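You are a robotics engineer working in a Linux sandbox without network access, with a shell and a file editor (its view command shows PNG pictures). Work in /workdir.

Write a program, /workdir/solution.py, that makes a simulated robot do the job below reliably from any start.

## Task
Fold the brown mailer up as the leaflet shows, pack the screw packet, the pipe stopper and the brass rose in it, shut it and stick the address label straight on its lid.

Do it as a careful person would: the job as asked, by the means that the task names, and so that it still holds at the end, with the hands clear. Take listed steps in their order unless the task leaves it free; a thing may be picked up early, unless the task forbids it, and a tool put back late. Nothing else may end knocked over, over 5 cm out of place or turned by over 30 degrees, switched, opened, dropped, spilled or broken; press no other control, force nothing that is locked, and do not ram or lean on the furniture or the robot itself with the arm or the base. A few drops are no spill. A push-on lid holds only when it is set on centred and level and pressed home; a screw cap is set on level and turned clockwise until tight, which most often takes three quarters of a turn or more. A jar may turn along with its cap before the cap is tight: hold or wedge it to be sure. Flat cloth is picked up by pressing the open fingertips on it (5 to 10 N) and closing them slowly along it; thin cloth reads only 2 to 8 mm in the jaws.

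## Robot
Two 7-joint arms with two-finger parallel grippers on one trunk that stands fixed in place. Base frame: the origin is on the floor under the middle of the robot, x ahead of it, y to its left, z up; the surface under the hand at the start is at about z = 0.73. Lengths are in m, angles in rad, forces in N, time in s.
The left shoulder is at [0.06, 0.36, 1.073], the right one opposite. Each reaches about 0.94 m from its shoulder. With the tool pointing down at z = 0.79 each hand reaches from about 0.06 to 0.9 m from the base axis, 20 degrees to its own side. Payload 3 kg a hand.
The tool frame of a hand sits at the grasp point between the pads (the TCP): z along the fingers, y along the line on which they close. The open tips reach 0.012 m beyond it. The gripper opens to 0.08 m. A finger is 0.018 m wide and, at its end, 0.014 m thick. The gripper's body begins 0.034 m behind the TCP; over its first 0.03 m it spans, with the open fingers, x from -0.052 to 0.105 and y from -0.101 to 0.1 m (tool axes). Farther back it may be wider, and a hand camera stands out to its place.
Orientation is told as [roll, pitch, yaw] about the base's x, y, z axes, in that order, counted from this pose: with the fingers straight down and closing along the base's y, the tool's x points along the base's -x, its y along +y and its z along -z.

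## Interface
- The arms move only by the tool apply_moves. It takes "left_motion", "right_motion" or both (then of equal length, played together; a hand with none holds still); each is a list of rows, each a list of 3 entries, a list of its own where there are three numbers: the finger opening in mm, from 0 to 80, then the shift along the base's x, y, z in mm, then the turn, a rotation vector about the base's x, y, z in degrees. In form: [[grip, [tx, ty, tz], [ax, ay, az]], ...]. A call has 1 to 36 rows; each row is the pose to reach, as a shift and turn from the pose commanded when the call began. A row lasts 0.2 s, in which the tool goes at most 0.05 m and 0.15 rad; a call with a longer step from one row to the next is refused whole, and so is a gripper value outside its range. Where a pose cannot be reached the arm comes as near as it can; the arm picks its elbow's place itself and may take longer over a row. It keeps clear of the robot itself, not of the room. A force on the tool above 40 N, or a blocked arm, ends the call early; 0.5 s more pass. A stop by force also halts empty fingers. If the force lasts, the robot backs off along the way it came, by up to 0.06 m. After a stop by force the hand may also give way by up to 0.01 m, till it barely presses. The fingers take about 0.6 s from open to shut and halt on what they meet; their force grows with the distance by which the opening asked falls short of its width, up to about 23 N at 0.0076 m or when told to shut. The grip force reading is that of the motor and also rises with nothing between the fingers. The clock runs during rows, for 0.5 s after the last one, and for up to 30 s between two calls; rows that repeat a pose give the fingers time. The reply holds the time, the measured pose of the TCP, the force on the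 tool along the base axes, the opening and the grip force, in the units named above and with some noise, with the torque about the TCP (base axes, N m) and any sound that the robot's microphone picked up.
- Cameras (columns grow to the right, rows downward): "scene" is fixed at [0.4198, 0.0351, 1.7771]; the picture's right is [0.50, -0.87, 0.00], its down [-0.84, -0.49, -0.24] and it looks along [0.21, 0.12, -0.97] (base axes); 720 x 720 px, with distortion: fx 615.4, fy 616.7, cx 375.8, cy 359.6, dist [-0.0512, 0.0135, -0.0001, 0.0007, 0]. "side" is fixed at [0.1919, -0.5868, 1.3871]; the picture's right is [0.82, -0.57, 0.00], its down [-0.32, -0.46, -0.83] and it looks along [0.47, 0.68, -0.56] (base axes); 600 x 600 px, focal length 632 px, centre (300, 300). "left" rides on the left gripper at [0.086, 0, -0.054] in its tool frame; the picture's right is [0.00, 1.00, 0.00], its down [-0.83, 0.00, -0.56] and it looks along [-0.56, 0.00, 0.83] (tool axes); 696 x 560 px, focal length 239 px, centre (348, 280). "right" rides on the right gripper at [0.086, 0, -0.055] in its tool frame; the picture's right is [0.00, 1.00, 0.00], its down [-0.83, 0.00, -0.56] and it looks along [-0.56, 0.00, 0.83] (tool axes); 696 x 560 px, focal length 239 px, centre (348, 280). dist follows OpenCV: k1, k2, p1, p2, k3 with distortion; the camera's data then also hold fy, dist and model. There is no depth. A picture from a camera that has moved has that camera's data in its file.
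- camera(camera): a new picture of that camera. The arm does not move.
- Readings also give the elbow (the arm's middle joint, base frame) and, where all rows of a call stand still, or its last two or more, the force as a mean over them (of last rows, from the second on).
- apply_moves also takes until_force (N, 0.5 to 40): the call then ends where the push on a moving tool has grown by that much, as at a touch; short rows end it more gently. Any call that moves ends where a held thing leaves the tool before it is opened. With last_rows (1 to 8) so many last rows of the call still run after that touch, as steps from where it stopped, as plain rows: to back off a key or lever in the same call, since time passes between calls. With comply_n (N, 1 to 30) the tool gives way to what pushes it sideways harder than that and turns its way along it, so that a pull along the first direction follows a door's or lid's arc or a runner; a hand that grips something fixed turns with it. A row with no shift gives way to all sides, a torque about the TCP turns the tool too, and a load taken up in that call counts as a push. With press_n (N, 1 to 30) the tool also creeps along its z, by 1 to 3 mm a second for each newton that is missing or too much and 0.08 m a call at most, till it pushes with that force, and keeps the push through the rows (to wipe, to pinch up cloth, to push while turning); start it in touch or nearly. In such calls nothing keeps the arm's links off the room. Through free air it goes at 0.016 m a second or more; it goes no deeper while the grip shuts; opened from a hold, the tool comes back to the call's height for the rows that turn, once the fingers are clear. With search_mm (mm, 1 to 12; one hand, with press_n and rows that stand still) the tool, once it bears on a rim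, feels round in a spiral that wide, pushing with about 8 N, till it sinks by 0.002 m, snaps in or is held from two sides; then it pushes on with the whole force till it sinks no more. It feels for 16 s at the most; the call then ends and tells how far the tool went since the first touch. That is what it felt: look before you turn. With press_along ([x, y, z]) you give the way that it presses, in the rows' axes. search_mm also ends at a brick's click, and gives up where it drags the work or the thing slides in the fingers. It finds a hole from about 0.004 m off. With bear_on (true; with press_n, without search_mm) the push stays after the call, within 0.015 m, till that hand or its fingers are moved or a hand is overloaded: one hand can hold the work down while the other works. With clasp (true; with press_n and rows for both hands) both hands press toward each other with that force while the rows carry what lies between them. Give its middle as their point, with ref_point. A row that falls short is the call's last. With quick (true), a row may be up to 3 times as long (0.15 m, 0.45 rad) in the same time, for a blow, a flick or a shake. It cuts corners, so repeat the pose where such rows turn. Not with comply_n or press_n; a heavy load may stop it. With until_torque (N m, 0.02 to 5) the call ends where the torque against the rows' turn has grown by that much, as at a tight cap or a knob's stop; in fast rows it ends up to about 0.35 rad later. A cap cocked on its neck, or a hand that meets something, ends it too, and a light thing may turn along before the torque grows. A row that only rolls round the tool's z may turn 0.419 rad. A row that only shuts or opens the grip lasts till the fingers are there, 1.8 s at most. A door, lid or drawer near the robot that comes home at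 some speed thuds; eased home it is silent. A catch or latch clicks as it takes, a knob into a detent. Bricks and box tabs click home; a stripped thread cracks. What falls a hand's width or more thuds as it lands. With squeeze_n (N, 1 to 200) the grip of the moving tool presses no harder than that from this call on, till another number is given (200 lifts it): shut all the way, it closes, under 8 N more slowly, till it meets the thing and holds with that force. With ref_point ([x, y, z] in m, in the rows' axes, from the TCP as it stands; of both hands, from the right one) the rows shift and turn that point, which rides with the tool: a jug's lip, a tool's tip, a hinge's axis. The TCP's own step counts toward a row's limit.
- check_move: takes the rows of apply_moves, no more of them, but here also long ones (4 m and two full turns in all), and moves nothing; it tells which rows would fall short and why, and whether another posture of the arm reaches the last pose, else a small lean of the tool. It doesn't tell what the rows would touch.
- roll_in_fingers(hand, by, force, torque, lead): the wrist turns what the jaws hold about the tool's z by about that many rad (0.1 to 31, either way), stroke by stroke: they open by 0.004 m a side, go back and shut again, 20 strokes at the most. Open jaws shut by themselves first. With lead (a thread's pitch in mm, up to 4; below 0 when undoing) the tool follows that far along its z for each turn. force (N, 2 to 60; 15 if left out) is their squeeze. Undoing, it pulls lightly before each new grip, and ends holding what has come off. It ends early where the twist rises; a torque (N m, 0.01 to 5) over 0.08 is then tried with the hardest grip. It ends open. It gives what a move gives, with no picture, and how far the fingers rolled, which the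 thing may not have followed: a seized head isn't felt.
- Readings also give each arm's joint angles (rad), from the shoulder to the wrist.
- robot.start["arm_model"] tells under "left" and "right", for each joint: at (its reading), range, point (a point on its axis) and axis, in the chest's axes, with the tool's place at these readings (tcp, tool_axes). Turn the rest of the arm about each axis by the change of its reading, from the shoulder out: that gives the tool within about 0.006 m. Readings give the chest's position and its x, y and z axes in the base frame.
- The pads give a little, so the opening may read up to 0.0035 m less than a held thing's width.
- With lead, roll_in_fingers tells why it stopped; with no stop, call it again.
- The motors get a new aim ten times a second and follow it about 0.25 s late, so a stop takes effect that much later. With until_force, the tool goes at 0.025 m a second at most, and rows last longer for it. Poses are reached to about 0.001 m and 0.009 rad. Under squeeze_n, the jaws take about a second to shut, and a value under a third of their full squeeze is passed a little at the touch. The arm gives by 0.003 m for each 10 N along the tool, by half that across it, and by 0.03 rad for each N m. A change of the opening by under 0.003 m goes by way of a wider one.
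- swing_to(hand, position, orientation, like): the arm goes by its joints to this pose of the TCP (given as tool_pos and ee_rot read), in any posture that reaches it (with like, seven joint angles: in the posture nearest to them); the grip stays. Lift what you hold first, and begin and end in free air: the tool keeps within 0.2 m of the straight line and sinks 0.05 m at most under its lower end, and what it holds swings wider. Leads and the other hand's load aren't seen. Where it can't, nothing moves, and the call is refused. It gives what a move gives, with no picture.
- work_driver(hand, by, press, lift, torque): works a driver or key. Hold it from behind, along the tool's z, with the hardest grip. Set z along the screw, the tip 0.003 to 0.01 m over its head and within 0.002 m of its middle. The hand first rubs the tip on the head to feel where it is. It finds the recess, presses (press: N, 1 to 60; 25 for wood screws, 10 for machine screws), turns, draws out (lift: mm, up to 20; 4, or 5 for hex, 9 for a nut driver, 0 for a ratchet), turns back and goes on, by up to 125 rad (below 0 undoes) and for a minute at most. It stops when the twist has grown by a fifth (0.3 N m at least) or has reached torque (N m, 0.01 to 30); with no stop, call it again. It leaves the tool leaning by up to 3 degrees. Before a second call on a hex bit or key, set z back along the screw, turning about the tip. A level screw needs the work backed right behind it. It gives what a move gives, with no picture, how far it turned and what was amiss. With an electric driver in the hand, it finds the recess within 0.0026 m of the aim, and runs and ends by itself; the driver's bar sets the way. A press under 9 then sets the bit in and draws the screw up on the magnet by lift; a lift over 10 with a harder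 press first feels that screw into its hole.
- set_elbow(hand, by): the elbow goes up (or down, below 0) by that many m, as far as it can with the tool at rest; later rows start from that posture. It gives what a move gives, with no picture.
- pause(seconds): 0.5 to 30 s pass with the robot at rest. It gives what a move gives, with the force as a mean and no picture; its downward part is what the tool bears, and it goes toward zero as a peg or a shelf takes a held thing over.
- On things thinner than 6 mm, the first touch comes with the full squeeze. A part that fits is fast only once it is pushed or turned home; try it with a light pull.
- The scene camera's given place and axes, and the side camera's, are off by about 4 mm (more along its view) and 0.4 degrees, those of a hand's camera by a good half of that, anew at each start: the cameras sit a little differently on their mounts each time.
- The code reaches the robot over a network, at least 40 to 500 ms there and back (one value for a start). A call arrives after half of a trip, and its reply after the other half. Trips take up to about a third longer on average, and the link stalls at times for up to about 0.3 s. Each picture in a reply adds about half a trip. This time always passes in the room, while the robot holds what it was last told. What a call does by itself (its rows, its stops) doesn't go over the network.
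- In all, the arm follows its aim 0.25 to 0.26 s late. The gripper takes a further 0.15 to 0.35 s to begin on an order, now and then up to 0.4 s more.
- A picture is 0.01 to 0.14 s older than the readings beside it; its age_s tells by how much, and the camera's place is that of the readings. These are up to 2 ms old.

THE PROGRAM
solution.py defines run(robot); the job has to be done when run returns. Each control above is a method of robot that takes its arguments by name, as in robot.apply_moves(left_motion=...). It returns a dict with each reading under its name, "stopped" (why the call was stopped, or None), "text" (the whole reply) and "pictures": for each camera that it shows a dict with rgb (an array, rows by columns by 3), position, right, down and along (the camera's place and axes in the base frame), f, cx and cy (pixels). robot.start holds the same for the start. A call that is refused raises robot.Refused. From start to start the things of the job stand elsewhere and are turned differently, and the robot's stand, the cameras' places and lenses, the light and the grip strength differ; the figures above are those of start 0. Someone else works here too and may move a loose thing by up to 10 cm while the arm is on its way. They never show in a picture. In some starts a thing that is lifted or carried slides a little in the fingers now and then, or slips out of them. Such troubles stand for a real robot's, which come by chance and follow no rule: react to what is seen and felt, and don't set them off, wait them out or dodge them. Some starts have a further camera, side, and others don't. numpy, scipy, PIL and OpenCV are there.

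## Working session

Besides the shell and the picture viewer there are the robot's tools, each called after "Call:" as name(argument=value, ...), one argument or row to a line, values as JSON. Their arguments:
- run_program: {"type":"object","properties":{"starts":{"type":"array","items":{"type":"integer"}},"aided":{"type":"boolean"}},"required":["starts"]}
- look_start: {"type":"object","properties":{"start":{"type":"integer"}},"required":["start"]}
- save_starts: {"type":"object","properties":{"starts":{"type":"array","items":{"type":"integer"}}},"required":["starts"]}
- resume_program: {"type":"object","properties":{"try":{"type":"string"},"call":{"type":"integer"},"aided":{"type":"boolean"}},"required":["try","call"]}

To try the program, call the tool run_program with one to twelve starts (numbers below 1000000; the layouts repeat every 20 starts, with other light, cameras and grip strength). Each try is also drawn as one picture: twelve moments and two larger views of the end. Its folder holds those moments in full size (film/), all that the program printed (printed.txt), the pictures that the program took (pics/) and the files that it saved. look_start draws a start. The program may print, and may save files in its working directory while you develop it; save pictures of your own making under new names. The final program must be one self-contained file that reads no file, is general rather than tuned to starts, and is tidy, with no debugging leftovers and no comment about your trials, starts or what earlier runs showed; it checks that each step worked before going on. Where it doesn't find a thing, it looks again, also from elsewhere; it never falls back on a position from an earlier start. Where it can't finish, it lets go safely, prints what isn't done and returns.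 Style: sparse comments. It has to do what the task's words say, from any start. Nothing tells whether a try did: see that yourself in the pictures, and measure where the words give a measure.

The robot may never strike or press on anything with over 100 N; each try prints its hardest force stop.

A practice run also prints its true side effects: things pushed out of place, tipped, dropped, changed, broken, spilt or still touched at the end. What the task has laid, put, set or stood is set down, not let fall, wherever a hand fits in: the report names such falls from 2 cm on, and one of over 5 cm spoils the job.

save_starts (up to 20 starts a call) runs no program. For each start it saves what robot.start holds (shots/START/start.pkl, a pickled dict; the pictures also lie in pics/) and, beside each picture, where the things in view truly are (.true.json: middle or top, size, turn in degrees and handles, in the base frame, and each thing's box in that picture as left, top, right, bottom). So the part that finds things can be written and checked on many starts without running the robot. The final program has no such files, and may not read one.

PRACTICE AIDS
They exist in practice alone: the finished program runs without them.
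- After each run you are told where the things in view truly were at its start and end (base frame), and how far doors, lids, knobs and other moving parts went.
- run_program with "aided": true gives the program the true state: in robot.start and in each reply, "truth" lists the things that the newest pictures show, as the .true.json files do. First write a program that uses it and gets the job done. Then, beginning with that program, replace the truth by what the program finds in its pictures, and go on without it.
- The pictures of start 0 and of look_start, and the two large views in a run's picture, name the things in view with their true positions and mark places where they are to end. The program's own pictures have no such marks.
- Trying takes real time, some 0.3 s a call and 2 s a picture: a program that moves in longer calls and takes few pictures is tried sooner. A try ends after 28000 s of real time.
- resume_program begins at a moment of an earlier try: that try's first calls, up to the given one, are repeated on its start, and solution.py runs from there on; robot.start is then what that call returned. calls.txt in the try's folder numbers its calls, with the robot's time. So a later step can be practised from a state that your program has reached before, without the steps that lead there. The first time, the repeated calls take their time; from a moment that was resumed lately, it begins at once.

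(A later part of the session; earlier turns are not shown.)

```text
truly, at the end (base frame, m): brown mailer middle [0.566, -0.127, 0.743], turned -89.0 degrees; screw packet middle [0.593, -0.126, 0.753], turned 92.0 degrees; brown mailer inside top [0.57, -0.127, 0.745], turned -89.0 degrees; pipe stopper middle [0.553, -0.101, 0.753], turned 32.0 degrees; brass rose middle [0.552, -0.149, 0.753], turned -131.0 degrees; address label middle [0.565, -0.149, 0.802], turned -89.0 degrees; brown mailer right wall top middle [0.568, -0.213, 0.803], turned to 88.6 degrees (shut 90.0, open 0.0); brown mailer left wall top middle [0.564, -0.042, 0.803], turned to 86.0 degrees (shut 90.0, open 0.0); brown mailer right outer wall middle [0.568, -0.216, 0.773], turned to 89.5 degrees (shut 90.0, open 0.0); brown mailer left outer wall middle [0.564, -0.039, 0.773], turned to 89.5 degrees (shut 90.0, open 0.0); brown mailer right back ear middle [0.596, -0.212, 0.771], turned to 89.4 degrees (shut 90.0, open 0.0); brown mailer right lid wing middle [0.569, -0.204, 0.779], turned to 91.7 degrees (shut 90.0, open 0.0); brown mailer right inner wall middle [0.568, -0.209, 0.774], turned to 90.7 degrees (shut 90.0, open 0.0); brown mailer left back ear middle [0.592, -0.042, 0.771], turned to 89.5 degrees (shut 90.0, open 0.0); brown mailer left lid wing middle [0.565, -0.05, 0.779], turned to 89.0 degrees (shut 90.0, open 0.0); brown mailer left inner wall middle [0.564, -0.046, 0.774], turned to 93.3 degrees (shut 90.0, open 0.0)
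truly, parts that move: brown mailer right back ear turns from 90 (shut) to 0 (open) degrees: 0 at the start, -22.7 to 149.7 on the way, 89.4 at the end; brown mailer right lid wing turns from 90 (shut) to 0 (open) degrees: 0 at the start, 0 to 167.9 on the way, 91.7 at the end; brown mailer right outer wall turns from 90 (shut) to 0 (open) degrees: 0 at the start, -0.8 to 90.4 on the way, 89.5 at the end; brown mailer right wall top turns from 90 (shut) to 0 (open) degrees: -0 at the start, -0.8 to 105 on the way, 88.6 at the end; brown mailer right inner wall turns from 90 (shut) to 0 (open) degrees: -0 at the start, -0 to 111.2 on the way, 90.7 at the end; brown mailer back wall turns from 90 (shut) to 0 (open) degrees: -0 at the start, -0.1 to 146.1 on the way, 91.1 at the end; brown mailer lid turns from 90 (shut) to 0 (open) degrees: -0 at the start, -0.8 to 91.5 on the way, 91.5 at the end; brown mailer tuck flap turns from 90 (shut) to 0 (open) degrees: -0 at the start, -0 to 112.8 on the way, 87.8 at the end
done

start 143: the program ran to its end; ended at 922 s after 362 calls; force stops 0; side effects: none; picture: runs/091_start143/film.png
truly, at the start (base frame, m): brown mailer middle [0.435, -0.121, 0.743], turned -90.0 degrees; screw packet middle [0.474, 0.23, 0.75], turned -100.0 degrees; brown mailer inside top [0.439, -0.121, 0.745], turned -90.0 degrees; pipe stopper middle [0.682, 0.036, 0.75], turned -131.0 degrees; brass rose middle [0.577, 0.097, 0.75], turned -155.0 degrees; address label middle [0.49, -0.421, 0.817], turned -90.0 degrees; label feeder middle [0.551, -0.421, 0.779], turned -90.0 degrees; brown mailer right inner wall middle [0.435, -0.303, 0.743], turned to -0.0 degrees (shut 90.0, open 0.0); brown mailer right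 wall top middle [0.435, -0.272, 0.743], turned to -0.0 degrees (shut 90.0, open 0.0); brown mailer right back ear middle [0.514, -0.228, 0.743], turned to 0.0 degrees (shut 90.0, open 0.0); brown mailer right outer wall middle [0.435, -0.239, 0.743], turned to 0.0 degrees (shut 90.0, open 0.0); brown mailer right lid wing middle [0.595, -0.219, 0.743], turned to 0.0 degrees (shut 90.0, open 0.0); brown mailer right front ear middle [0.355, -0.228, 0.743], turned to -0.0 degrees (shut 90.0, open 0.0); brown mailer left inner wall middle [0.435, 0.062, 0.743], turned to -0.0 degrees (shut 90.0, open 0.0); brown mailer left wall top middle [0.435, 0.03, 0.743], turned to -0.0 degrees (shut 90.0, open 0.0); brown mailer left back ear middle [0.514, -0.013, 0.743], turned to 0.0 degrees (shut 90.0, open 0.0)
truly, at the end (base frame, m): brown mailer middle [0.456, -0.11, 0.743], turned -89.0 degrees; screw packet middle [0.483, -0.108, 0.753], turned 92.0 degrees; brown mailer inside top [0.46, -0.11, 0.745], turned -89.0 degrees; brass rose middle [0.442, -0.134, 0.753], turned -82.0 degrees; address label middle [0.453, -0.132, 0.802], turned -90.0 degrees; brown mailer right wall top middle [0.456, -0.195, 0.802], turned to 90.8 degrees (shut 90.0, open 0.0); brown mailer left wall top middle [0.455, -0.025, 0.803], turned to 87.1 degrees (shut 90.0, open 0.0); brown mailer right outer wall middle [0.457, -0.199, 0.773], turned to 89.5 degrees (shut 90.0, open 0.0); brown mailer right back ear middle [0.485, -0.195, 0.771], turned to 89.5 degrees (shut 90.0, open 0.0); brown mailer right lid wing middle [0.457, -0.188, 0.779], turned to 89.0 degrees (shut 90.0, open 0.0); brown mailer right inner wall middle [0.456, -0.192, 0.774], turned to 88.5 degrees (shut 90.0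, open 0.0); brown mailer left outer wall middle [0.455, -0.022, 0.773], turned to 89.5 degrees (shut 90.0, open 0.0); brown mailer right front ear middle [0.424, -0.196, 0.774], turned to 89.4 degrees (shut 90.0, open 0.0); brown mailer left back ear middle [0.483, -0.025, 0.771], turned to 89.5 degrees (shut 90.0, open 0.0); brown mailer left lid wing middle [0.456, -0.033, 0.779], turned to 89.5 degrees (shut 90.0, open 0.0); brown mailer left inner wall middle [0.455, -0.029, 0.774], turned to 92.2 degrees (shut 90.0, open 0.0)
truly, parts that move: brown mailer right inner wall turns from 90 (shut) to 0 (open) degrees: -0 at the start, -0 to 100 on the way, 88.5 at the end; brown mailer right wall top turns from 90 (shut) to 0 (open) degrees: -0 at the start, -0.9 to 100.1 on the way, 90.8 at the end; brown mailer right back ear turns from 90 (shut) to 0 (open) degrees: 0 at the start, -23.9 to 150 on the way, 89.5 at the end; brown mailer right outer wall turns from 90 (shut) to 0 (open) degrees: 0 at the start, -2.3 to 90.4 on the way, 89.5 at the end; brown mailer right lid wing turns from 90 (shut) to 0 (open) degrees: 0 at the start, 0 to 168.7 on the way, 89 at the end; brown mailer right front ear turns from 90 (shut) to 0 (open) degrees: -0 at the start, -27.1 to 156.1 on the way, 89.4 at the end; brown mailer left inner wall turns from 90 (shut) to 0 (open) degrees: -0 at the start, -0.3 to 131.9 on the way, 92.2 at the end; brown mailer left wall top turns from 90 (shut) to 0 (open) degrees: -0 at the start, -0.8 to 91.2 on the way, 87.1 at the end
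done

start 148: the program ran to its end; ended at 984 s after 384 calls; force stops 0; side effects: none; picture: runs/091_start148/film.png
truly, at the start (base frame, m): brown mailer middle [0.438, -0.04, 0.743], turned -90.0 degrees; screw packet middle [0.523, 0.224, 0.75], turned -109.0 degrees; brown mailer inside top [0.442, -0.04, 0.745], turned -90.0 degrees; pipe stopper middle [0.415, 0.3, 0.75], turned -7.0 degrees; brass rose middle [0.649, 0.3, 0.75], turned -109.0 degrees; address label middle [0.493, -0.34, 0.817], turned -90.0 degrees; label feeder middle [0.554, -0.34, 0.779], turned -90.0 degrees; brown mailer right lid wing middle [0.599, -0.138, 0.743], turned to 0.0 degrees (shut 90.0, open 0.0); brown mailer right back ear middle [0.518, -0.147, 0.743], turned to 0.0 degrees (shut 90.0, open 0.0); brown mailer right wall top middle [0.438, -0.191, 0.743], turned to -0.0 degrees (shut 90.0, open 0.0); brown mailer right inner wall middle [0.438, -0.223, 0.743], turned to -0.0 degrees (shut 90.0, open 0.0); brown mailer right outer wall middle [0.438, -0.158, 0.743], turned to 0.0 degrees (shut 90.0, open 0.0); brown mailer lid middle [0.598, -0.04, 0.743], turned to -0.0 degrees (shut 90.0, open 0.0); brown mailer back wall middle [0.519, -0.04, 0.743], turned to -0.0 degrees (shut 90.0, open 0.0); brown mailer left inner wall middle [0.438, 0.143, 0.743], turned to -0.0 degrees (shut 90.0, open 0.0); brown mailer tuck flap middle [0.674, -0.04, 0.743], turned to -0.0 degrees (shut 90.0, open 0.0)
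truly, at the end (base frame, m): brown mailer middle [0.457, -0.023, 0.743], turned -87.0 degrees; screw packet middle [0.485, -0.022, 0.753], turned -88.0 degrees; brown mailer inside top [0.461, -0.023, 0.745], turned -87.0 degrees; pipe stopper middle [0.444, 0.003, 0.753], turned 40.0 degrees; brass rose middle [0.445, -0.051, 0.753], turned -57.0 degrees; address label middle [0.455, -0.044, 0.802], turned -88.0 degrees; brown mailer right wall top middle [0.461, -0.109, 0.803], turned to 89.0 degrees (shut 90.0, open 0.0); brown mailer left wall top middle [0.453, 0.062, 0.803], turned to 86.2 degrees (shut 90.0, open 0.0); brown mailer right outer wall middle [0.461, -0.112, 0.773], turned to 89.5 degrees (shut 90.0, open 0.0); brown mailer right back ear middle [0.49, -0.107, 0.771], turned to 89.4 degrees (shut 90.0, open 0.0); brown mailer left outer wall middle [0.453, 0.065, 0.773], turned to 89.5 degrees (shut 90.0, open 0.0); brown mailer right lid wing middle [0.463, -0.1, 0.779], turned to 89.5 degrees (shut 90.0, open 0.0); brown mailer right inner wall middle [0.461, -0.105, 0.774], turned to 90.3 degrees (shut 90.0, open 0.0); brown mailer left back ear middle [0.482, 0.063, 0.771], turned to 89.4 degrees (shut 90.0, open 0.0); brown mailer left lid wing middle [0.455, 0.054, 0.779], turned to 90.0 degrees (shut 90.0, open 0.0); brown mailer left inner wall middle [0.453, 0.058, 0.774], turned to 93.1 degrees (shut 90.0, open 0.0)
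truly, parts that move: brown mailer right lid wing turns from 90 (shut) to 0 (open) degrees: 0 at the start, 0 to 169.2 on the way, 89.5 at the end; brown mailer right back ear turns from 90 (shut) to 0 (open) degrees: 0 at the start, -22.2 to 149.5 on the way, 89.4 at the end; brown mailer right wall top turns from 90 (shut) to 0 (open) degrees: -0 at the start, -0.9 to 97 on the way, 89 at the end; brown mailer right inner wall turns from 90 (shut) to 0 (open) degrees: -0 at the start, -0 to 110.8 on the way, 90.3 at the end; brown mailer right outer wall turns from 90 (shut) to 0 (open) degrees: 0 at the start, -0.9 to 90.5 on the way, 89.5 at the end; brown mailer lid turns from 90 (shut) to 0 (open) degrees: -0 at the start, -0.2 to 92 on the way, 92 at the end; brown mailer back wall turns from 90 (shut) to 0 (open) degrees: -0 at the start, -0.1 to 145.9 on the way, 90.7 at the end; brown mailer left inner wall turns from 90 (shut) to 0 (open) degrees: -0 at the start, -0.7 to 132.5 on the way, 93.1 at the end
done

start 152: the program ran to its end; ended at 935 s after 330 calls; force stops 0; side effects: none; picture: runs/091_start152/film.png
truly, at the start (base frame, m): brown mailer middle [0.486, -0.077, 0.743], turned -90.0 degrees; screw packet middle [0.59, 0.135, 0.75], turned -26.0 degrees; brown mailer inside top [0.49, -0.077, 0.745], turned -90.0 degrees; pipe stopper middle [0.515, 0.229, 0.75], turned -46.0 degrees; brass rose middle [0.743, 0.204, 0.75], turned -23.0 degrees; address label middle [0.543, -0.376, 0.817], turned -90.0 degrees; brown mailer right outer wall middle [0.487, -0.195, 0.743], turned to 0.0 degrees (shut 90.0, open 0.0); brown mailer right wall top middle [0.487, -0.228, 0.743], turned to -0.0 degrees (shut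 90.0, open 0.0); brown mailer right inner wall middle [0.488, -0.26, 0.743], turned to -0.0 degrees (shut 90.0, open 0.0); brown mailer right back ear middle [0.567, -0.184, 0.743], turned to 0.0 degrees (shut 90.0, open 0.0); brown mailer right front ear middle [0.407, -0.185, 0.743], turned to -0.0 degrees (shut 90.0, open 0.0); brown mailer right lid wing middle [0.648, -0.174, 0.743], turned to 0.0 degrees (shut 90.0, open 0.0); label feeder middle [0.604, -0.376, 0.779], turned -90.0 degrees; brown mailer back wall middle [0.567, -0.076, 0.743], turned to -0.0 degrees (shut 90.0, open 0.0); teal job board middle [0.561, -0.076, 0.736], turned -90.0 degrees; brown mailer front wall middle [0.406, -0.077, 0.743], turned to 0.0 degrees (shut 90.0, open 0.0)
truly, at the end (base frame, m): brown mailer middle [0.504, -0.067, 0.743], turned -88.0 degrees; screw packet middle [0.533, -0.066, 0.753], turned 92.0 degrees; brown mailer inside top [0.508, -0.067, 0.745], turned -88.0 degrees; pipe stopper middle [0.49, -0.041, 0.753], turned 6.0 degrees; address label middle [0.501, -0.089, 0.802], turned -87.0 degrees; brown mailer right wall top middle [0.507, -0.152, 0.803], turned to 89.8 degrees (shut 90.0, open 0.0); brown mailer left wall top middle [0.5, 0.018, 0.803], turned to 86.3 degrees (shut 90.0, open 0.0); brown mailer right outer wall middle [0.507, -0.155, 0.773], turned to 89.5 degrees (shut 90.0, open 0.0); brown mailer right lid wing middle [0.508, -0.144, 0.779], turned to 90.4 degrees (shut 90.0, open 0.0); brown mailer right back ear middle [0.536, -0.151, 0.771], turned to 89.4 degrees (shut 90.0, open 0.0); brown mailer right inner wall middle [0.507, -0.148, 0.774], turned to 89.5 degrees (shut 90.0, open 0.0); brown mailer right front ear middle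 [0.475, -0.153, 0.774], turned to 89.4 degrees (shut 90.0, open 0.0); brown mailer left outer wall middle [0.5, 0.022, 0.773], turned to 89.5 degrees (shut 90.0, open 0.0); brown mailer left back ear middle [0.529, 0.019, 0.771], turned to 89.5 degrees (shut 90.0, open 0.0); brown mailer left inner wall middle [0.5, 0.014, 0.774], turned to 93.0 degrees (shut 90.0, open 0.0); brown mailer left lid wing middle [0.502, 0.009, 0.779], turned to 92.1 degrees (shut 90.0, open 0.0)
truly, parts that move: brown mailer right outer wall turns from 90 (shut) to 0 (open) degrees: 0 at the start, -1 to 90.4 on the way, 89.5 at the end; brown mailer right wall top turns from 90 (shut) to 0 (open) degrees: -0 at the start, -0.9 to 110 on the way, 89.8 at the end; brown mailer right inner wall turns from 90 (shut) to 0 (open) degrees: -0 at the start, -0.4 to 110.3 on the way, 89.5 at the end; brown mailer right back ear turns from 90 (shut) to 0 (open) degrees: 0 at the start, -22.7 to 149.9 on the way, 89.4 at the end; brown mailer right front ear turns from 90 (shut) to 0 (open) degrees: -0 at the start, -27.8 to 154.7 on the way, 89.4 at the end; brown mailer right lid wing turns from 90 (shut) to 0 (open) degrees: 0 at the start, 0 to 169.7 on the way, 90.4 at the end; brown mailer back wall turns from 90 (shut) to 0 (open) degrees: -0 at the start, -0.1 to 146 on the way, 91.2 at the end; brown mailer front wall turns from 90 (shut) to 0 (open) degrees: 0 at the start, 0 to 148.5 on the way, 83.6 at the end
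done

start 154: the program ran to its end; ended at 888 s after 364 calls; force stops 0; side effects: pipe stopper was let fall 2 cm into its place; picture: runs/091_start154/film.png
truly, at the start (base frame, m): brown mailer middle [0.588, -0.04, 0.743], turned -90.0 degrees; screw packet middle [0.734, 0.262, 0.75], turned -176.0 degrees; brown mailer inside top [0.592, -0.04, 0.745], turned -90.0 degrees; pipe stopper middle [0.83, 0.108, 0.75], turned 26.0 degrees; brass rose middle [0.836, 0.253, 0.75], turned 100.0 degrees; address label middle [0.643, -0.34, 0.817], turned -90.0 degrees; brown mailer right front ear middle [0.508, -0.147, 0.743], turned to -0.0 degrees (shut 90.0, open 0.0); brown mailer right wall top middle [0.588, -0.191, 0.743], turned to -0.0 degrees (shut 90.0, open 0.0); brown mailer right inner wall middle [0.588, -0.223, 0.743], turned to -0.0 degrees (shut 90.0, open 0.0); brown mailer right outer wall middle [0.588, -0.158, 0.743], turned to 0.0 degrees (shut 90.0, open 0.0); brown mailer front wall middle [0.507, -0.04, 0.743], turned to 0.0 degrees (shut 90.0, open 0.0); brown mailer right back ear middle [0.668, -0.147, 0.743], turned to 0.0 degrees (shut 90.0, open 0.0); label feeder middle [0.704, -0.34, 0.779], turned -90.0 degrees; brown mailer back wall middle [0.669, -0.04, 0.743], turned to -0.0 degrees (shut 90.0, open 0.0); teal job board middle [0.663, -0.04, 0.736], turned -90.0 degrees; brown mailer left front ear middle [0.508, 0.067, 0.743], turned to -0.0 degrees (shut 90.0, open 0.0)
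truly, at the end (base frame, m): brown mailer middle [0.572, -0.029, 0.743], turned -90.0 degrees; screw packet middle [0.599, -0.029, 0.753], turned -90.0 degrees; brown mailer inside top [0.576, -0.029, 0.745], turned -90.0 degrees; pipe stopper middle [0.551, -0.003, 0.753], turned 77.0 degrees; brass rose middle [0.558, -0.058, 0.753], turned 149.0 degrees; address label middle [0.57, -0.051, 0.802], turned -91.0 degrees; brown mailer right wall top middle [0.573, -0.114, 0.803], turned to 89.1 degrees (shut 90.0, open 0.0); brown mailer left wall top middle [0.572, 0.056, 0.803], turned to 89.9 degrees (shut 90.0, open 0.0); brown mailer right outer wall middle [0.573, -0.118, 0.773], turned to 89.5 degrees (shut 90.0, open 0.0); brown mailer right lid wing middle [0.574, -0.106, 0.779], turned to 89.0 degrees (shut 90.0, open 0.0); brown mailer right back ear middle [0.601, -0.114, 0.771], turned to 89.4 degrees (shut 90.0, open 0.0); brown mailer left outer wall middle [0.572, 0.059, 0.773], turned to 89.5 degrees (shut 90.0, open 0.0); brown mailer right inner wall middle [0.573, -0.11, 0.774], turned to 90.2 degrees (shut 90.0, open 0.0); brown mailer left back ear middle [0.601, 0.056, 0.771], turned to 89.4 degrees (shut 90.0, open 0.0); brown mailer left lid wing middle [0.574, 0.048, 0.779], turned to 89.0 degrees (shut 90.0, open 0.0); brown mailer right front ear middle [0.54, -0.114, 0.774], turned to 89.4 degrees (shut 90.0, open 0.0)
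truly, parts that move: brown mailer right front ear turns from 90 (shut) to 0 (open) degrees: -0 at the start, -26.6 to 155.7 on the way, 89.4 at the end; brown mailer right wall top turns from 90 (shut) to 0 (open) degrees: -0 at the start, -0.9 to 91.7 on the way, 89.1 at the end; brown mailer right inner wall turns from 90 (shut) to 0 (open) degrees: -0 at the start, -4.7 to 128.5 on the way, 90.2 at the end; brown mailer right outer wall turns from 90 (shut) to 0 (open) degrees: 0 at the start, -0.1 to 90.5 on the way, 89.5 at the end; brown mailer front wall turns from 90 (shut) to 0 (open) degrees: 0 at the start, 0 to 147.7 on the way, 83.7 at the end; brown mailer right back ear turns from 90 (shut) to 0 (open) degrees: 0 at the start, -22.9 to 148.8 on the way, 89.4 at the end; brown mailer back wall turns from 90 (shut) to 0 (open) degrees: -0 at the start, -0.4 to 146.1 on the way, 90.7 at the end; brown mailer left front ear turns from 90 (shut) to 0 (open) degrees: -0 at the start, -26.6 to 153.8 on the way, 89.4 at the end
done

start 157: the program ran to its end; ended at 959 s after 334 calls; force stops 0; side effects: none; picture: runs/091_start157/film.png
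truly, at the start (base frame, m): brown mailer middle [0.488, -0.14, 0.743], turned -90.0 degrees; screw packet middle [0.428, 0.178, 0.75], turned -120.0 degrees; brown mailer inside top [0.492, -0.14, 0.745], turned -90.0 degrees; pipe stopper middle [0.688, 0.087, 0.75], turned 113.0 degrees; brass rose middle [0.419, 0.105, 0.75], turned 163.0 degrees; address label middle [0.543, -0.44, 0.817], turned -90.0 degrees; label feeder middle [0.604, -0.44, 0.779], turned -90.0 degrees; brown mailer right back ear middle [0.568, -0.247, 0.743], turned to 0.0 degrees (shut 90.0, open 0.0); brown mailer right lid wing middle [0.649, -0.238, 0.743], turned to 0.0 degrees (shut 90.0, open 0.0); brown mailer right wall top middle [0.488, -0.291, 0.743], turned to -0.0 degrees (shut 90.0, open 0.0); brown mailer right inner wall middle [0.488, -0.323, 0.743], turned to -0.0 degrees (shut 90.0, open 0.0); brown mailer right outer wall middle [0.488, -0.258, 0.743], turned to 0.0 degrees (shut 90.0, open 0.0); brown mailer back wall middle [0.569, -0.14, 0.743], turned to -0.0 degrees (shut 90.0, open 0.0); brown mailer lid middle [0.649, -0.14, 0.743], turned to -0.0 degrees (shut 90.0, open 0.0); teal job board middle [0.563, -0.14, 0.736], turned -90.0 degrees; brown mailer tuck flap middle [0.724, -0.14, 0.743], turned to -0.0 degrees (shut 90.0, open 0.0)
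truly, at the end (base frame, m): brown mailer middle [0.507, -0.127, 0.743], turned -88.0 degrees; screw packet middle [0.536, -0.126, 0.753], turned -87.0 degrees; brown mailer inside top [0.511, -0.127, 0.745], turned -88.0 degrees; pipe stopper middle [0.492, -0.101, 0.753], turned 164.0 degrees; brass rose middle [0.496, -0.154, 0.753], turned -125.0 degrees; address label middle [0.505, -0.149, 0.802], turned -88.0 degrees; brown mailer right wall top middle [0.51, -0.212, 0.803], turned to 89.5 degrees (shut 90.0, open 0.0); brown mailer left wall top middle [0.504, -0.042, 0.803], turned to 86.1 degrees (shut 90.0, open 0.0); brown mailer right outer wall middle [0.51, -0.215, 0.773], turned to 89.5 degrees (shut 90.0, open 0.0); brown mailer right back ear middle [0.539, -0.211, 0.771], turned to 89.4 degrees (shut 90.0, open 0.0); brown mailer right inner wall middle [0.51, -0.208, 0.774], turned to 89.8 degrees (shut 90.0, open 0.0); brown mailer right lid wing middle [0.511, -0.203, 0.779], turned to 93.3 degrees (shut 90.0, open 0.0); brown mailer left outer wall middle [0.504, -0.038, 0.773], turned to 89.5 degrees (shut 90.0, open 0.0); brown mailer left back ear middle [0.532, -0.041, 0.771], turned to 89.5 degrees (shut 90.0, open 0.0); brown mailer right front ear middle [0.478, -0.213, 0.774], turned to 89.4 degrees (shut 90.0, open 0.0); brown mailer left lid wing middle [0.505, -0.05, 0.779], turned to 90.1 degrees (shut 90.0, open 0.0)
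truly, parts that move: brown mailer right back ear turns from 90 (shut) to 0 (open) degrees: 0 at the start, -24.3 to 150.3 on the way, 89.4 at the end; brown mailer right lid wing turns from 90 (shut) to 0 (open) degrees: 0 at the start, 0 to 172 on the way, 93.3 at the end; brown mailer right wall top turns from 90 (shut) to 0 (open) degrees: -0 at the start, -1 to 108.9 on the way, 89.5 at the end; brown mailer right inner wall turns from 90 (shut) to 0 (open) degrees: -0 at the start, -0.7 to 109.8 on the way, 89.8 at the end; brown mailer right outer wall turns from 90 (shut) to 0 (open) degrees: 0 at the start, -0.8 to 90.4 on the way, 89.5 at the end; brown mailer back wall turns from 90 (shut) to 0 (open) degrees: -0 at the start, -0.1 to 146.6 on the way, 91.2 at the end; brown mailer lid turns from 90 (shut) to 0 (open) degrees: -0 at the start, -0.3 to 91.4 on the way, 91.4 at the end; brown mailer tuck flap turns from 90 (shut) to 0 (open) degrees: -0 at the start, -0 to 111.2 on the way, 88 at the end
done

start 159: the program ran to its end; ended at 850 s after 351 calls; force stops 0; side effects: none; picture: runs/091_start159/film.png
truly, at the start (base frame, m): brown mailer middle [0.588, -0.09, 0.743], turned -90.0 degrees; screw packet middle [0.713, 0.118, 0.75], turned 52.0 degrees; brown mailer inside top [0.592, -0.09, 0.745], turned -90.0 degrees; pipe stopper middle [0.543, 0.16, 0.75], turned 122.0 degrees; brass rose middle [0.652, 0.289, 0.75], turned 151.0 degrees; address label middle [0.643, -0.39, 0.817], turned -90.0 degrees; brown mailer right inner wall middle [0.588, -0.273, 0.743], turned to -0.0 degrees (shut 90.0, open 0.0); brown mailer right wall top middle [0.588, -0.241, 0.743], turned to -0.0 degrees (shut 90.0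, open 0.0); label feeder middle [0.704, -0.39, 0.779], turned -90.0 degrees; brown mailer right outer wall middle [0.588, -0.208, 0.743], turned to 0.0 degrees (shut 90.0, open 0.0); brown mailer right back ear middle [0.668, -0.197, 0.743], turned to 0.0 degrees (shut 90.0, open 0.0); brown mailer left inner wall middle [0.588, 0.093, 0.743], turned to -0.0 degrees (shut 90.0, open 0.0); brown mailer right front ear middle [0.509, -0.197, 0.743], turned to -0.0 degrees (shut 90.0, open 0.0); brown mailer right lid wing middle [0.749, -0.188, 0.743], turned to 0.0 degrees (shut 90.0, open 0.0); brown mailer left wall top middle [0.588, 0.061, 0.743], turned to -0.0 degrees (shut 90.0, open 0.0); brown mailer left front ear middle [0.508, 0.018, 0.743], turned to -0.0 degrees (shut 90.0, open 0.0)
truly, at the end (base frame, m): brown mailer middle [0.561, -0.075, 0.743], turned -88.0 degrees; screw packet middle [0.589, -0.073, 0.753], turned 91.0 degrees; brown mailer inside top [0.565, -0.074, 0.745], turned -88.0 degrees; pipe stopper middle [0.546, -0.049, 0.753], turned -177.0 degrees; brass rose middle [0.546, -0.101, 0.753], turned -158.0 degrees; address label middle [0.553, -0.097, 0.802], turned -90.0 degrees; brown mailer right wall top middle [0.563, -0.16, 0.803], turned to 89.5 degrees (shut 90.0, open 0.0); brown mailer left wall top middle [0.558, 0.011, 0.803], turned to 88.9 degrees (shut 90.0, open 0.0); brown mailer right outer wall middle [0.563, -0.163, 0.773], turned to 89.5 degrees (shut 90.0, open 0.0); brown mailer right lid wing middle [0.564, -0.152, 0.779], turned to 89.4 degrees (shut 90.0, open 0.0); brown mailer left outer wall middle [0.558, 0.014, 0.773], turned to 89.5 degrees (shut 90.0, open 0.0); brown mailer right back ear middle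 [0.592, -0.159, 0.771], turned to 89.5 degrees (shut 90.0, open 0.0); brown mailer right inner wall middle [0.563, -0.156, 0.774], turned to 89.8 degrees (shut 90.0, open 0.0); brown mailer right front ear middle [0.531, -0.161, 0.774], turned to 89.4 degrees (shut 90.0, open 0.0); brown mailer left lid wing middle [0.56, 0.002, 0.779], turned to 91.3 degrees (shut 90.0, open 0.0); brown mailer left back ear middle [0.587, 0.011, 0.771], turned to 89.5 degrees (shut 90.0, open 0.0)
truly, parts that move: brown mailer right inner wall turns from 90 (shut) to 0 (open) degrees: -0 at the start, -0 to 110 on the way, 89.8 at the end; brown mailer right wall top turns from 90 (shut) to 0 (open) degrees: -0 at the start, -0.9 to 100.8 on the way, 89.5 at the end; brown mailer right outer wall turns from 90 (shut) to 0 (open) degrees: 0 at the start, -1 to 90.4 on the way, 89.5 at the end; brown mailer right back ear turns from 90 (shut) to 0 (open) degrees: 0 at the start, -24.5 to 147.4 on the way, 89.5 at the end; brown mailer left inner wall turns from 90 (shut) to 0 (open) degrees: -0 at the start, -10.7 to 109.1 on the way, 90.4 at the end; brown mailer right front ear turns from 90 (shut) to 0 (open) degrees: -0 at the start, -26 to 158.3 on the way, 89.4 at the end; brown mailer right lid wing turns from 90 (shut) to 0 (open) degrees: 0 at the start, 0 to 172 on the way, 89.4 at the end; brown mailer left wall top turns from 90 (shut) to 0 (open) degrees: -0 at the start, -0.8 to 104.7 on the way, 88.9 at the end
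done
```

```bash
cd /workdir; mkdir -p dev/old091; cp dev/arms.py dev/sight.py dev/steps.py dev/log.py dev/old091/; wc -l dev/arms.py dev/sight.py dev/steps.py; grep -n '^  !\|^pack' runs/091_start154/moves.txt | head -40; ls runs/091_start154
```

```text
  244 dev/arms.py
  378 dev/sight.py
  678 dev/steps.py
 1300 total
219:pack brass rose
226:pack:1049 t632 c2 |L [-21.4,249.1,35.0] d[1,1,0] F[-1,0,0] w45 e1.24 q2.3,-1.4,0.8,1.2 |r [17.0,-201.4,149.7] d[-1,0,0] F[1,0,0] w79
227:pack:1051 t636 c2 |L [-15.4,-24.1,20.1] d[1,-1,-1] F[-1,1,0] w45 e1.17 q1.8,-1.3,1.0,1.4 |r [16.9,-201.4,149.9] d[-1,0,0] F[-1,0,-1] w79
228:pack:1061 t640 c2 |L [-22.5,219.7,111.7] d[3,0,-2] F[0,1,0] w54 e1.24 q2.3,-1.2,1.0,0.6 |r [17.0,-200.9,149.9] d[-1,-1,0] F[0,0,0] w79
229:pack pipe stopper
236:  ! pack:1049 stopped in row 10 (left hand): the held thing left the tool; the commanded pose is now the measured one [[162, 250, 37]]
237:pack:1049 t653 c2 |L [161.8,249.9,36.9] d[0,0,0] F[0,0,0] w0 e1.16 q1.8,-1.6,0.8,1.0 |r [16.2,-200.9,150.0] d[0,0,0] F[-1,1,0] w79 stopped in row 10 (left hand): the held thing left the tool; the commanded pose is now the measured one
247:pack pipe stopper
254:pack:1049 t678 c2 |L [-19.7,246.4,33.4] d[0,4,2] F[0,-1,1] w40 e1.23 q2.3,-1.4,0.8,1.2 |r [19.1,-197.8,149.9] d[1,-1,0] F[0,1,-1] w79
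255:pack:1051 t682 c2 |L [-14.2,25.3,18.8] d[0,1,0] F[0,0,1] w40 e1.17 q1.9,-1.4,1.0,1.4 |r [19.2,-197.9,149.9] d[1,-1,0] F[-1,0,0] w79
256:pack:1061 t685 c2 |L [-19.2,219.9,111.3] d[-1,0,-1] F[0,-1,0] w49 e1.23 q2.3,-1.2,1.1,0.5 |r [19.4,-198.2,149.7] d[1,-1,0] F[0,0,0] w79
257:pack screw packet
264:pack:1049 t698 c2 |L [-20.0,249.1,34.1] d[0,1,1] F[0,0,0] w52 e1.24 q2.4,-1.8,0.7,1.5 |r [18.9,-198.5,149.6] d[1,-1,0] F[-1,0,0] w79
265:pack:1051 t702 c2 |L [15.6,-0.3,23.9] d[-1,0,1] F[0,1,0] w52 e1.17 q1.9,-1.6,0.9,1.6 |r [19.1,-198.5,149.5] d[1,-1,0] F[1,0,0] w79
266:pack:1061 t706 c2 |L [-18.1,218.4,107.2] d[-2,2,3] F[0,1,0] w61 e1.23 q2.3,-1.2,1.1,0.5 |r [19.0,-198.5,149.5] d[1,-1,0] F[-1,0,0] w79
calls.txt
film
film.png
look00.pkl
look01.pkl
look02.pkl
look03.pkl
look04.pkl
look05.pkl
look06.pkl
look07.pkl
look08.pkl
look09.pkl
look10.pkl
look11.pkl
look12.pkl
look13.pkl
look14.pkl
look15.pkl
look16.pkl
look17.pkl
look18.pkl
look19.pkl
look20.pkl
look21.pkl
look22.pkl
look23.pkl
look24.pkl
look25.pkl
look26.pkl
look27.pkl
look28.pkl
look29.pkl
look30.pkl
look31.pkl
look32.pkl
look33.pkl
look34.pkl
look35.pkl
moves.txt
pics
printed.txt
solution.py
```

```bash
cd /workdir; cat dev/arms.py; cat dev/mk.sh
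```

```text
"""Folds the mailer, packs it, shuts it and labels it.

Places are in mm in the mailer's frame: u toward the lid, v to the left, z up from the board.
"""
import math
import re

import cv2
import numpy as np
from scipy.optimize import least_squares
from scipy.spatial.transform import Rotation as Rot

X, Y, Z = np.eye(3)
DOWN = np.diag([-1.0, 1.0, -1.0])
BOARD_TOP = 742.0
TIP = 12.0
REACH = 772.0
ELBOW_OUT = [-1.2, 1.05, 1.4, 2.4, -1.3, 1.15, -0.4]
HANDS = ("left", "right")
SIDE = {"left": 1, "right": -1}
OTHER = {"left": "right", "right": "left"}


class Trouble(Exception):
    """An attempt went wrong."""


def V(*a):
    return np.array(a, float)


def cs(deg):
    return math.cos(math.radians(deg)), math.sin(math.radians(deg))


def rot(axis, deg):
    return cv2.Rodrigues(axis * math.radians(deg))[0]


# ---------------------------------------------------------------- arms

def ori(yaw=0, du=0, dv=0):
    """A hand's attitude: its yaw, and the wrist's lean toward +u and +v."""
    return V(yaw, du, dv)


def out(h, lean=0, du=0):
    """Jaws closing along u, camera on the outside."""
    return ori(-90 * SIDE[h], du, lean * SIDE[h])


def tilted(yaw, lean):
    """Turned by yaw, with the wrist leaning toward the camera's side."""
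    a = Rot.from_matrix(rot(Z, yaw) @ rot(Y, -lean)).as_euler("XYZ", degrees=True)
    return ori(a[2] - 360 * round((a[2] - yaw) / 360), a[1], -a[0])


def mat(o):
    return Rot.from_euler("XYZ", [-o[2], o[1], o[0]], degrees=True).as_matrix() @ DOWN


class Arms:
    """Moves the fingertips in the mailer's frame."""

    def __init__(self, robot):
        self.robot, self.last = robot, robot.start
        self.frame(0, 0, 0)
        self.aim, self.grip, self.clicks = {}, {}, 0
        for h in HANDS:
            self.aim[h] = self.measured(h)
            self.grip[h] = min(80.0, self.width(h))

    def frame(self, x, y, yaw):
        self.O, self.F, self.yaw = V(x, y, BOARD_TOP), rot(Z, yaw), yaw

    def shift(self, by, turn=0):
        self.frame(*(self.O + by)[:2], self.yaw + turn)

    def measured(self, h):
        R = Rot.from_euler("xyz", self.last[h + "_ee_rot"]).as_matrix() @ DOWN
        return 1000 * np.array(self.last[h + "_tool_pos"]), R

    def local(self, h, p, R):
        a = Rot.from_matrix(self.F.T @ R @ DOWN).as_euler("XYZ", degrees=True)
        yaw = a[2] - 360 * round((a[2] + 70 * SIDE[h]) / 360)
        return self.F.T @ (p + R[:, 2] * TIP - self.O), ori(yaw, a[1], -a[0])

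    def attitude(self, h, R):
        return self.local(h, self.O, self.F @ R)[1]

    def base(self, p, o):
        R = self.F @ mat(o)
        return self.O + self.F @ p - R[:, 2] * TIP, R

    def at(self, h):
        return self.local(h, *self.measured(h))[0]

    def cmd(self, h):
        return self.local(h, *self.aim[h])[0]

    def axis(self, h):
        return self.F.T @ self.aim[h][1][:, 2]

    def stretch(self, h, p):
        """The level distance of a place from the hand's shoulder."""
        return np.linalg.norm((self.O + self.F @ p - V(60, 360 * SIDE[h], 0))[:2])

    def force(self, h):
        return self.F.T @ np.array(self.last[h + "_contact_force"])

    def width(self, h):
        return 1000 * self.last[h + "_gripper_width"]

    def gripper(self, h):
        """The corners of the body and the fingers, in the base frame."""
        (p, R), g = self.measured(h), self.width(h) / 2
        finger = V(*[(x, g + y, z) for x in (-11, 11) for y, z in ((-2, 14), (17, 14), (29, -34), (-2, -34))])
        body = V(*[(x, y, z) for x in (-20, 20) for y in (-101, 101) for z in (-33, -70)])
        return [part @ R.T + p for part in (finger, finger * (1, -1, 1), body)]

    def call(self, control, **args):
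        try:
            reply = getattr(self.robot, control)(**args)
        except self.robot.Refused as refusal:
            raise Trouble(str(refusal))
        self.clicks += "click" in reply["text"]
        return reply

    def dwell(self, seconds):
        """A crease that is held bent springs back less."""
        self.call("pause", seconds=seconds)

    def sync(self, h):
        """Takes the aim from the readings, allowing for the arm's give."""
        p, R = self.measured(h)
        f, z = np.array(self.last[h + "_contact_force"]), R[:, 2]
        if Rot.from_matrix(R @ self.aim[h][1].T).magnitude() < 0.04:
            R = self.aim[h][1]
        self.aim[h] = p - 0.15 * (f + z * (f @ z)), R

    def elbow_out(self, h):
        """Swings the elbow to the side, which keeps the wrist away from its singular pose."""
        p, R = self.aim[h]
        try:
            self.last = self.call("swing_to", hand=h, position=(p / 1000).tolist(), like=ELBOW_OUT,
                                  orientation=Rot.from_matrix(R @ DOWN).as_euler("xyz").tolist())
        except Trouble:
            return
        if self.last["stopped"]:
            raise Trouble(self.last["stopped"])

    def rows(self, ways, step, turn):
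        """Cuts waypoints (place[, attitude[, opening]]; None keeps a value) into rows."""
        now = {h: (*self.local(h, *self.aim[h]), self.grip[h]) for h in ways}
        rows = {h: [] for h in ways}
        for k in range(max(map(len, ways.values()))):
            to, n = {}, 1
            for h, way in ways.items():
                w = way[k] if k < len(way) else ()
                w = (w if isinstance(w, tuple) else (w,)) + (None,) * 3
                to[h] = [a if b is None else b for a, b in zip(now[h], w)]
                far, angle = (np.linalg.norm(to[h][i] - now[h][i]) for i in (0, 1))
                n = max(n, math.ceil(max(far / step, angle / turn) - 1e-6))
            for h in ways:
                for t in np.arange(1, n + 1) / n:
                    rows[h].append((*(a + (b - a) * t for a, b in zip(now[h][:2], to[h])), to[h][2]))
            now = to
        return rows

    def go(self, ways, step=40, turn=7.5, hold=0, carry=False, **how):
        """Plays waypoints for one hand or both, and raises Trouble where they are cut short."""
        rows = self.rows({h: w if isinstance(w, list) else [w] for h, w in ways.items()}, step, turn)
        rows = {h: r + [r[-1]] * hold for h, r in rows.items()}
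        if "press_along" in how:
            how["press_along"] = (self.F @ how["press_along"]).tolist()
        for _ in range(20):
            motion, idle = {}, {h: self.cmd(h) for h in HANDS if h not in rows}
            for h, r in rows.items():
                p0, R0 = self.aim[h]
                motion[h + "_motion"] = [
                    [float(g), (p - p0).tolist(), Rot.from_matrix(R @ R0.T).as_rotvec(degrees=True).tolist()]
                    for p, R, g in ((*self.base(*row[:2]), row[2]) for row in r[:36])]
            self.last = self.call("apply_moves", **motion, **how)
            stop = self.last["stopped"] or ""
            row = re.search(r"in row (\d+)", stop)
            done = min(max(int(row[1]), 1) if row else 36, len(r))
            for h, r in rows.items():
                self.aim[h], self.grip[h] = self.base(*r[done - 1][:2]), r[done - 1][2]
            for h in HANDS if stop else rows if "press_n" in how else ():
                self.sync(h)
            if "held thing" in stop and not carry:
                # Card that snaps between the jaws reads as a lost hold, and the other hand stops pushing.
                if idle:
                    self.go(idle, step=2.5)
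                done -= 1
            elif stop or any(np.linalg.norm(self.measured(h)[0] - self.aim[h][0]) > 22 for h in rows):
                raise Trouble(stop or "a pose was out of reach")
            if done == len(r):
                return
            rows = self.rows({h: r[done:] for h, r in rows.items()}, step, turn)
        raise Trouble("a move kept being cut short")


def ease(p, o=None, g=None, heights=(22, 12, 6, 3, 1, 0)):
    return [(p + Z * z, o, g) for z in heights]


def bear_down(A, h, push):
    A.go({h: A.cmd(h) + (A.force(h) - push) * V(0.25, 0.25, 0.36)}, step=2, hold=1)


def hold_down(A, h, spot, o, g=76, push=27):
    """Pins flat card to the board with the open fingertips."""
    A.go({h: ease(V(*spot, 2), o, g, (31, 18, 11, 8, 6.5, 5, 3.5, 2, 1, 0))}, hold=1)
    bear_down(A, h, Z * push)


def lift_off(A, h):
    return [A.at(h) + Z * 3, A.at(h) + Z * 25]


def park(A, height=150):
    """Takes both hands to where their cameras see the mailer from its sides."""
    A.go({h: [V(*A.cmd(h)[:2], max(130, A.cmd(h)[2])), (V(20, 200 * SIDE[h], height), out(h), 80)] for h in HANDS}, hold=1)
    for h, s in SIDE.items():
        for away in (V(0, 0, 125), V(30, 70 * s, 150), V(-20, 120 * s, 135)):
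            if A.last[h + "_elbow"][2] > 1.32:
                A.go({h: A.cmd(h) + away})
                A.elbow_out(h)
                A.go({h: A.cmd(h) - away}, hold=1)


def back_out(A):
    """Lets go and draws both hands clear of the mailer, wherever they are."""
    for h in HANDS:
        A.sync(h)
        p = A.at(h) - A.axis(h) * 2
        q = p - A.axis(h) * 45
        top = 230 if q[0] > -30 and abs(q[1]) < 190 else 140
        for way in ([(p, None, min(80, A.width(h) + 14))] * 3 + [q], V(q[0], q[1], top), (V(20, 200 * SIDE[h], top), out(h))):
            try:
                A.go({h: way}, step=20, squeeze_n=200)
            except Trouble:
                A.sync(h)
#!/bin/bash
cd /workdir; cat dev/arms.py "$@" > solution.py; python3 -m py_compile solution.py
```

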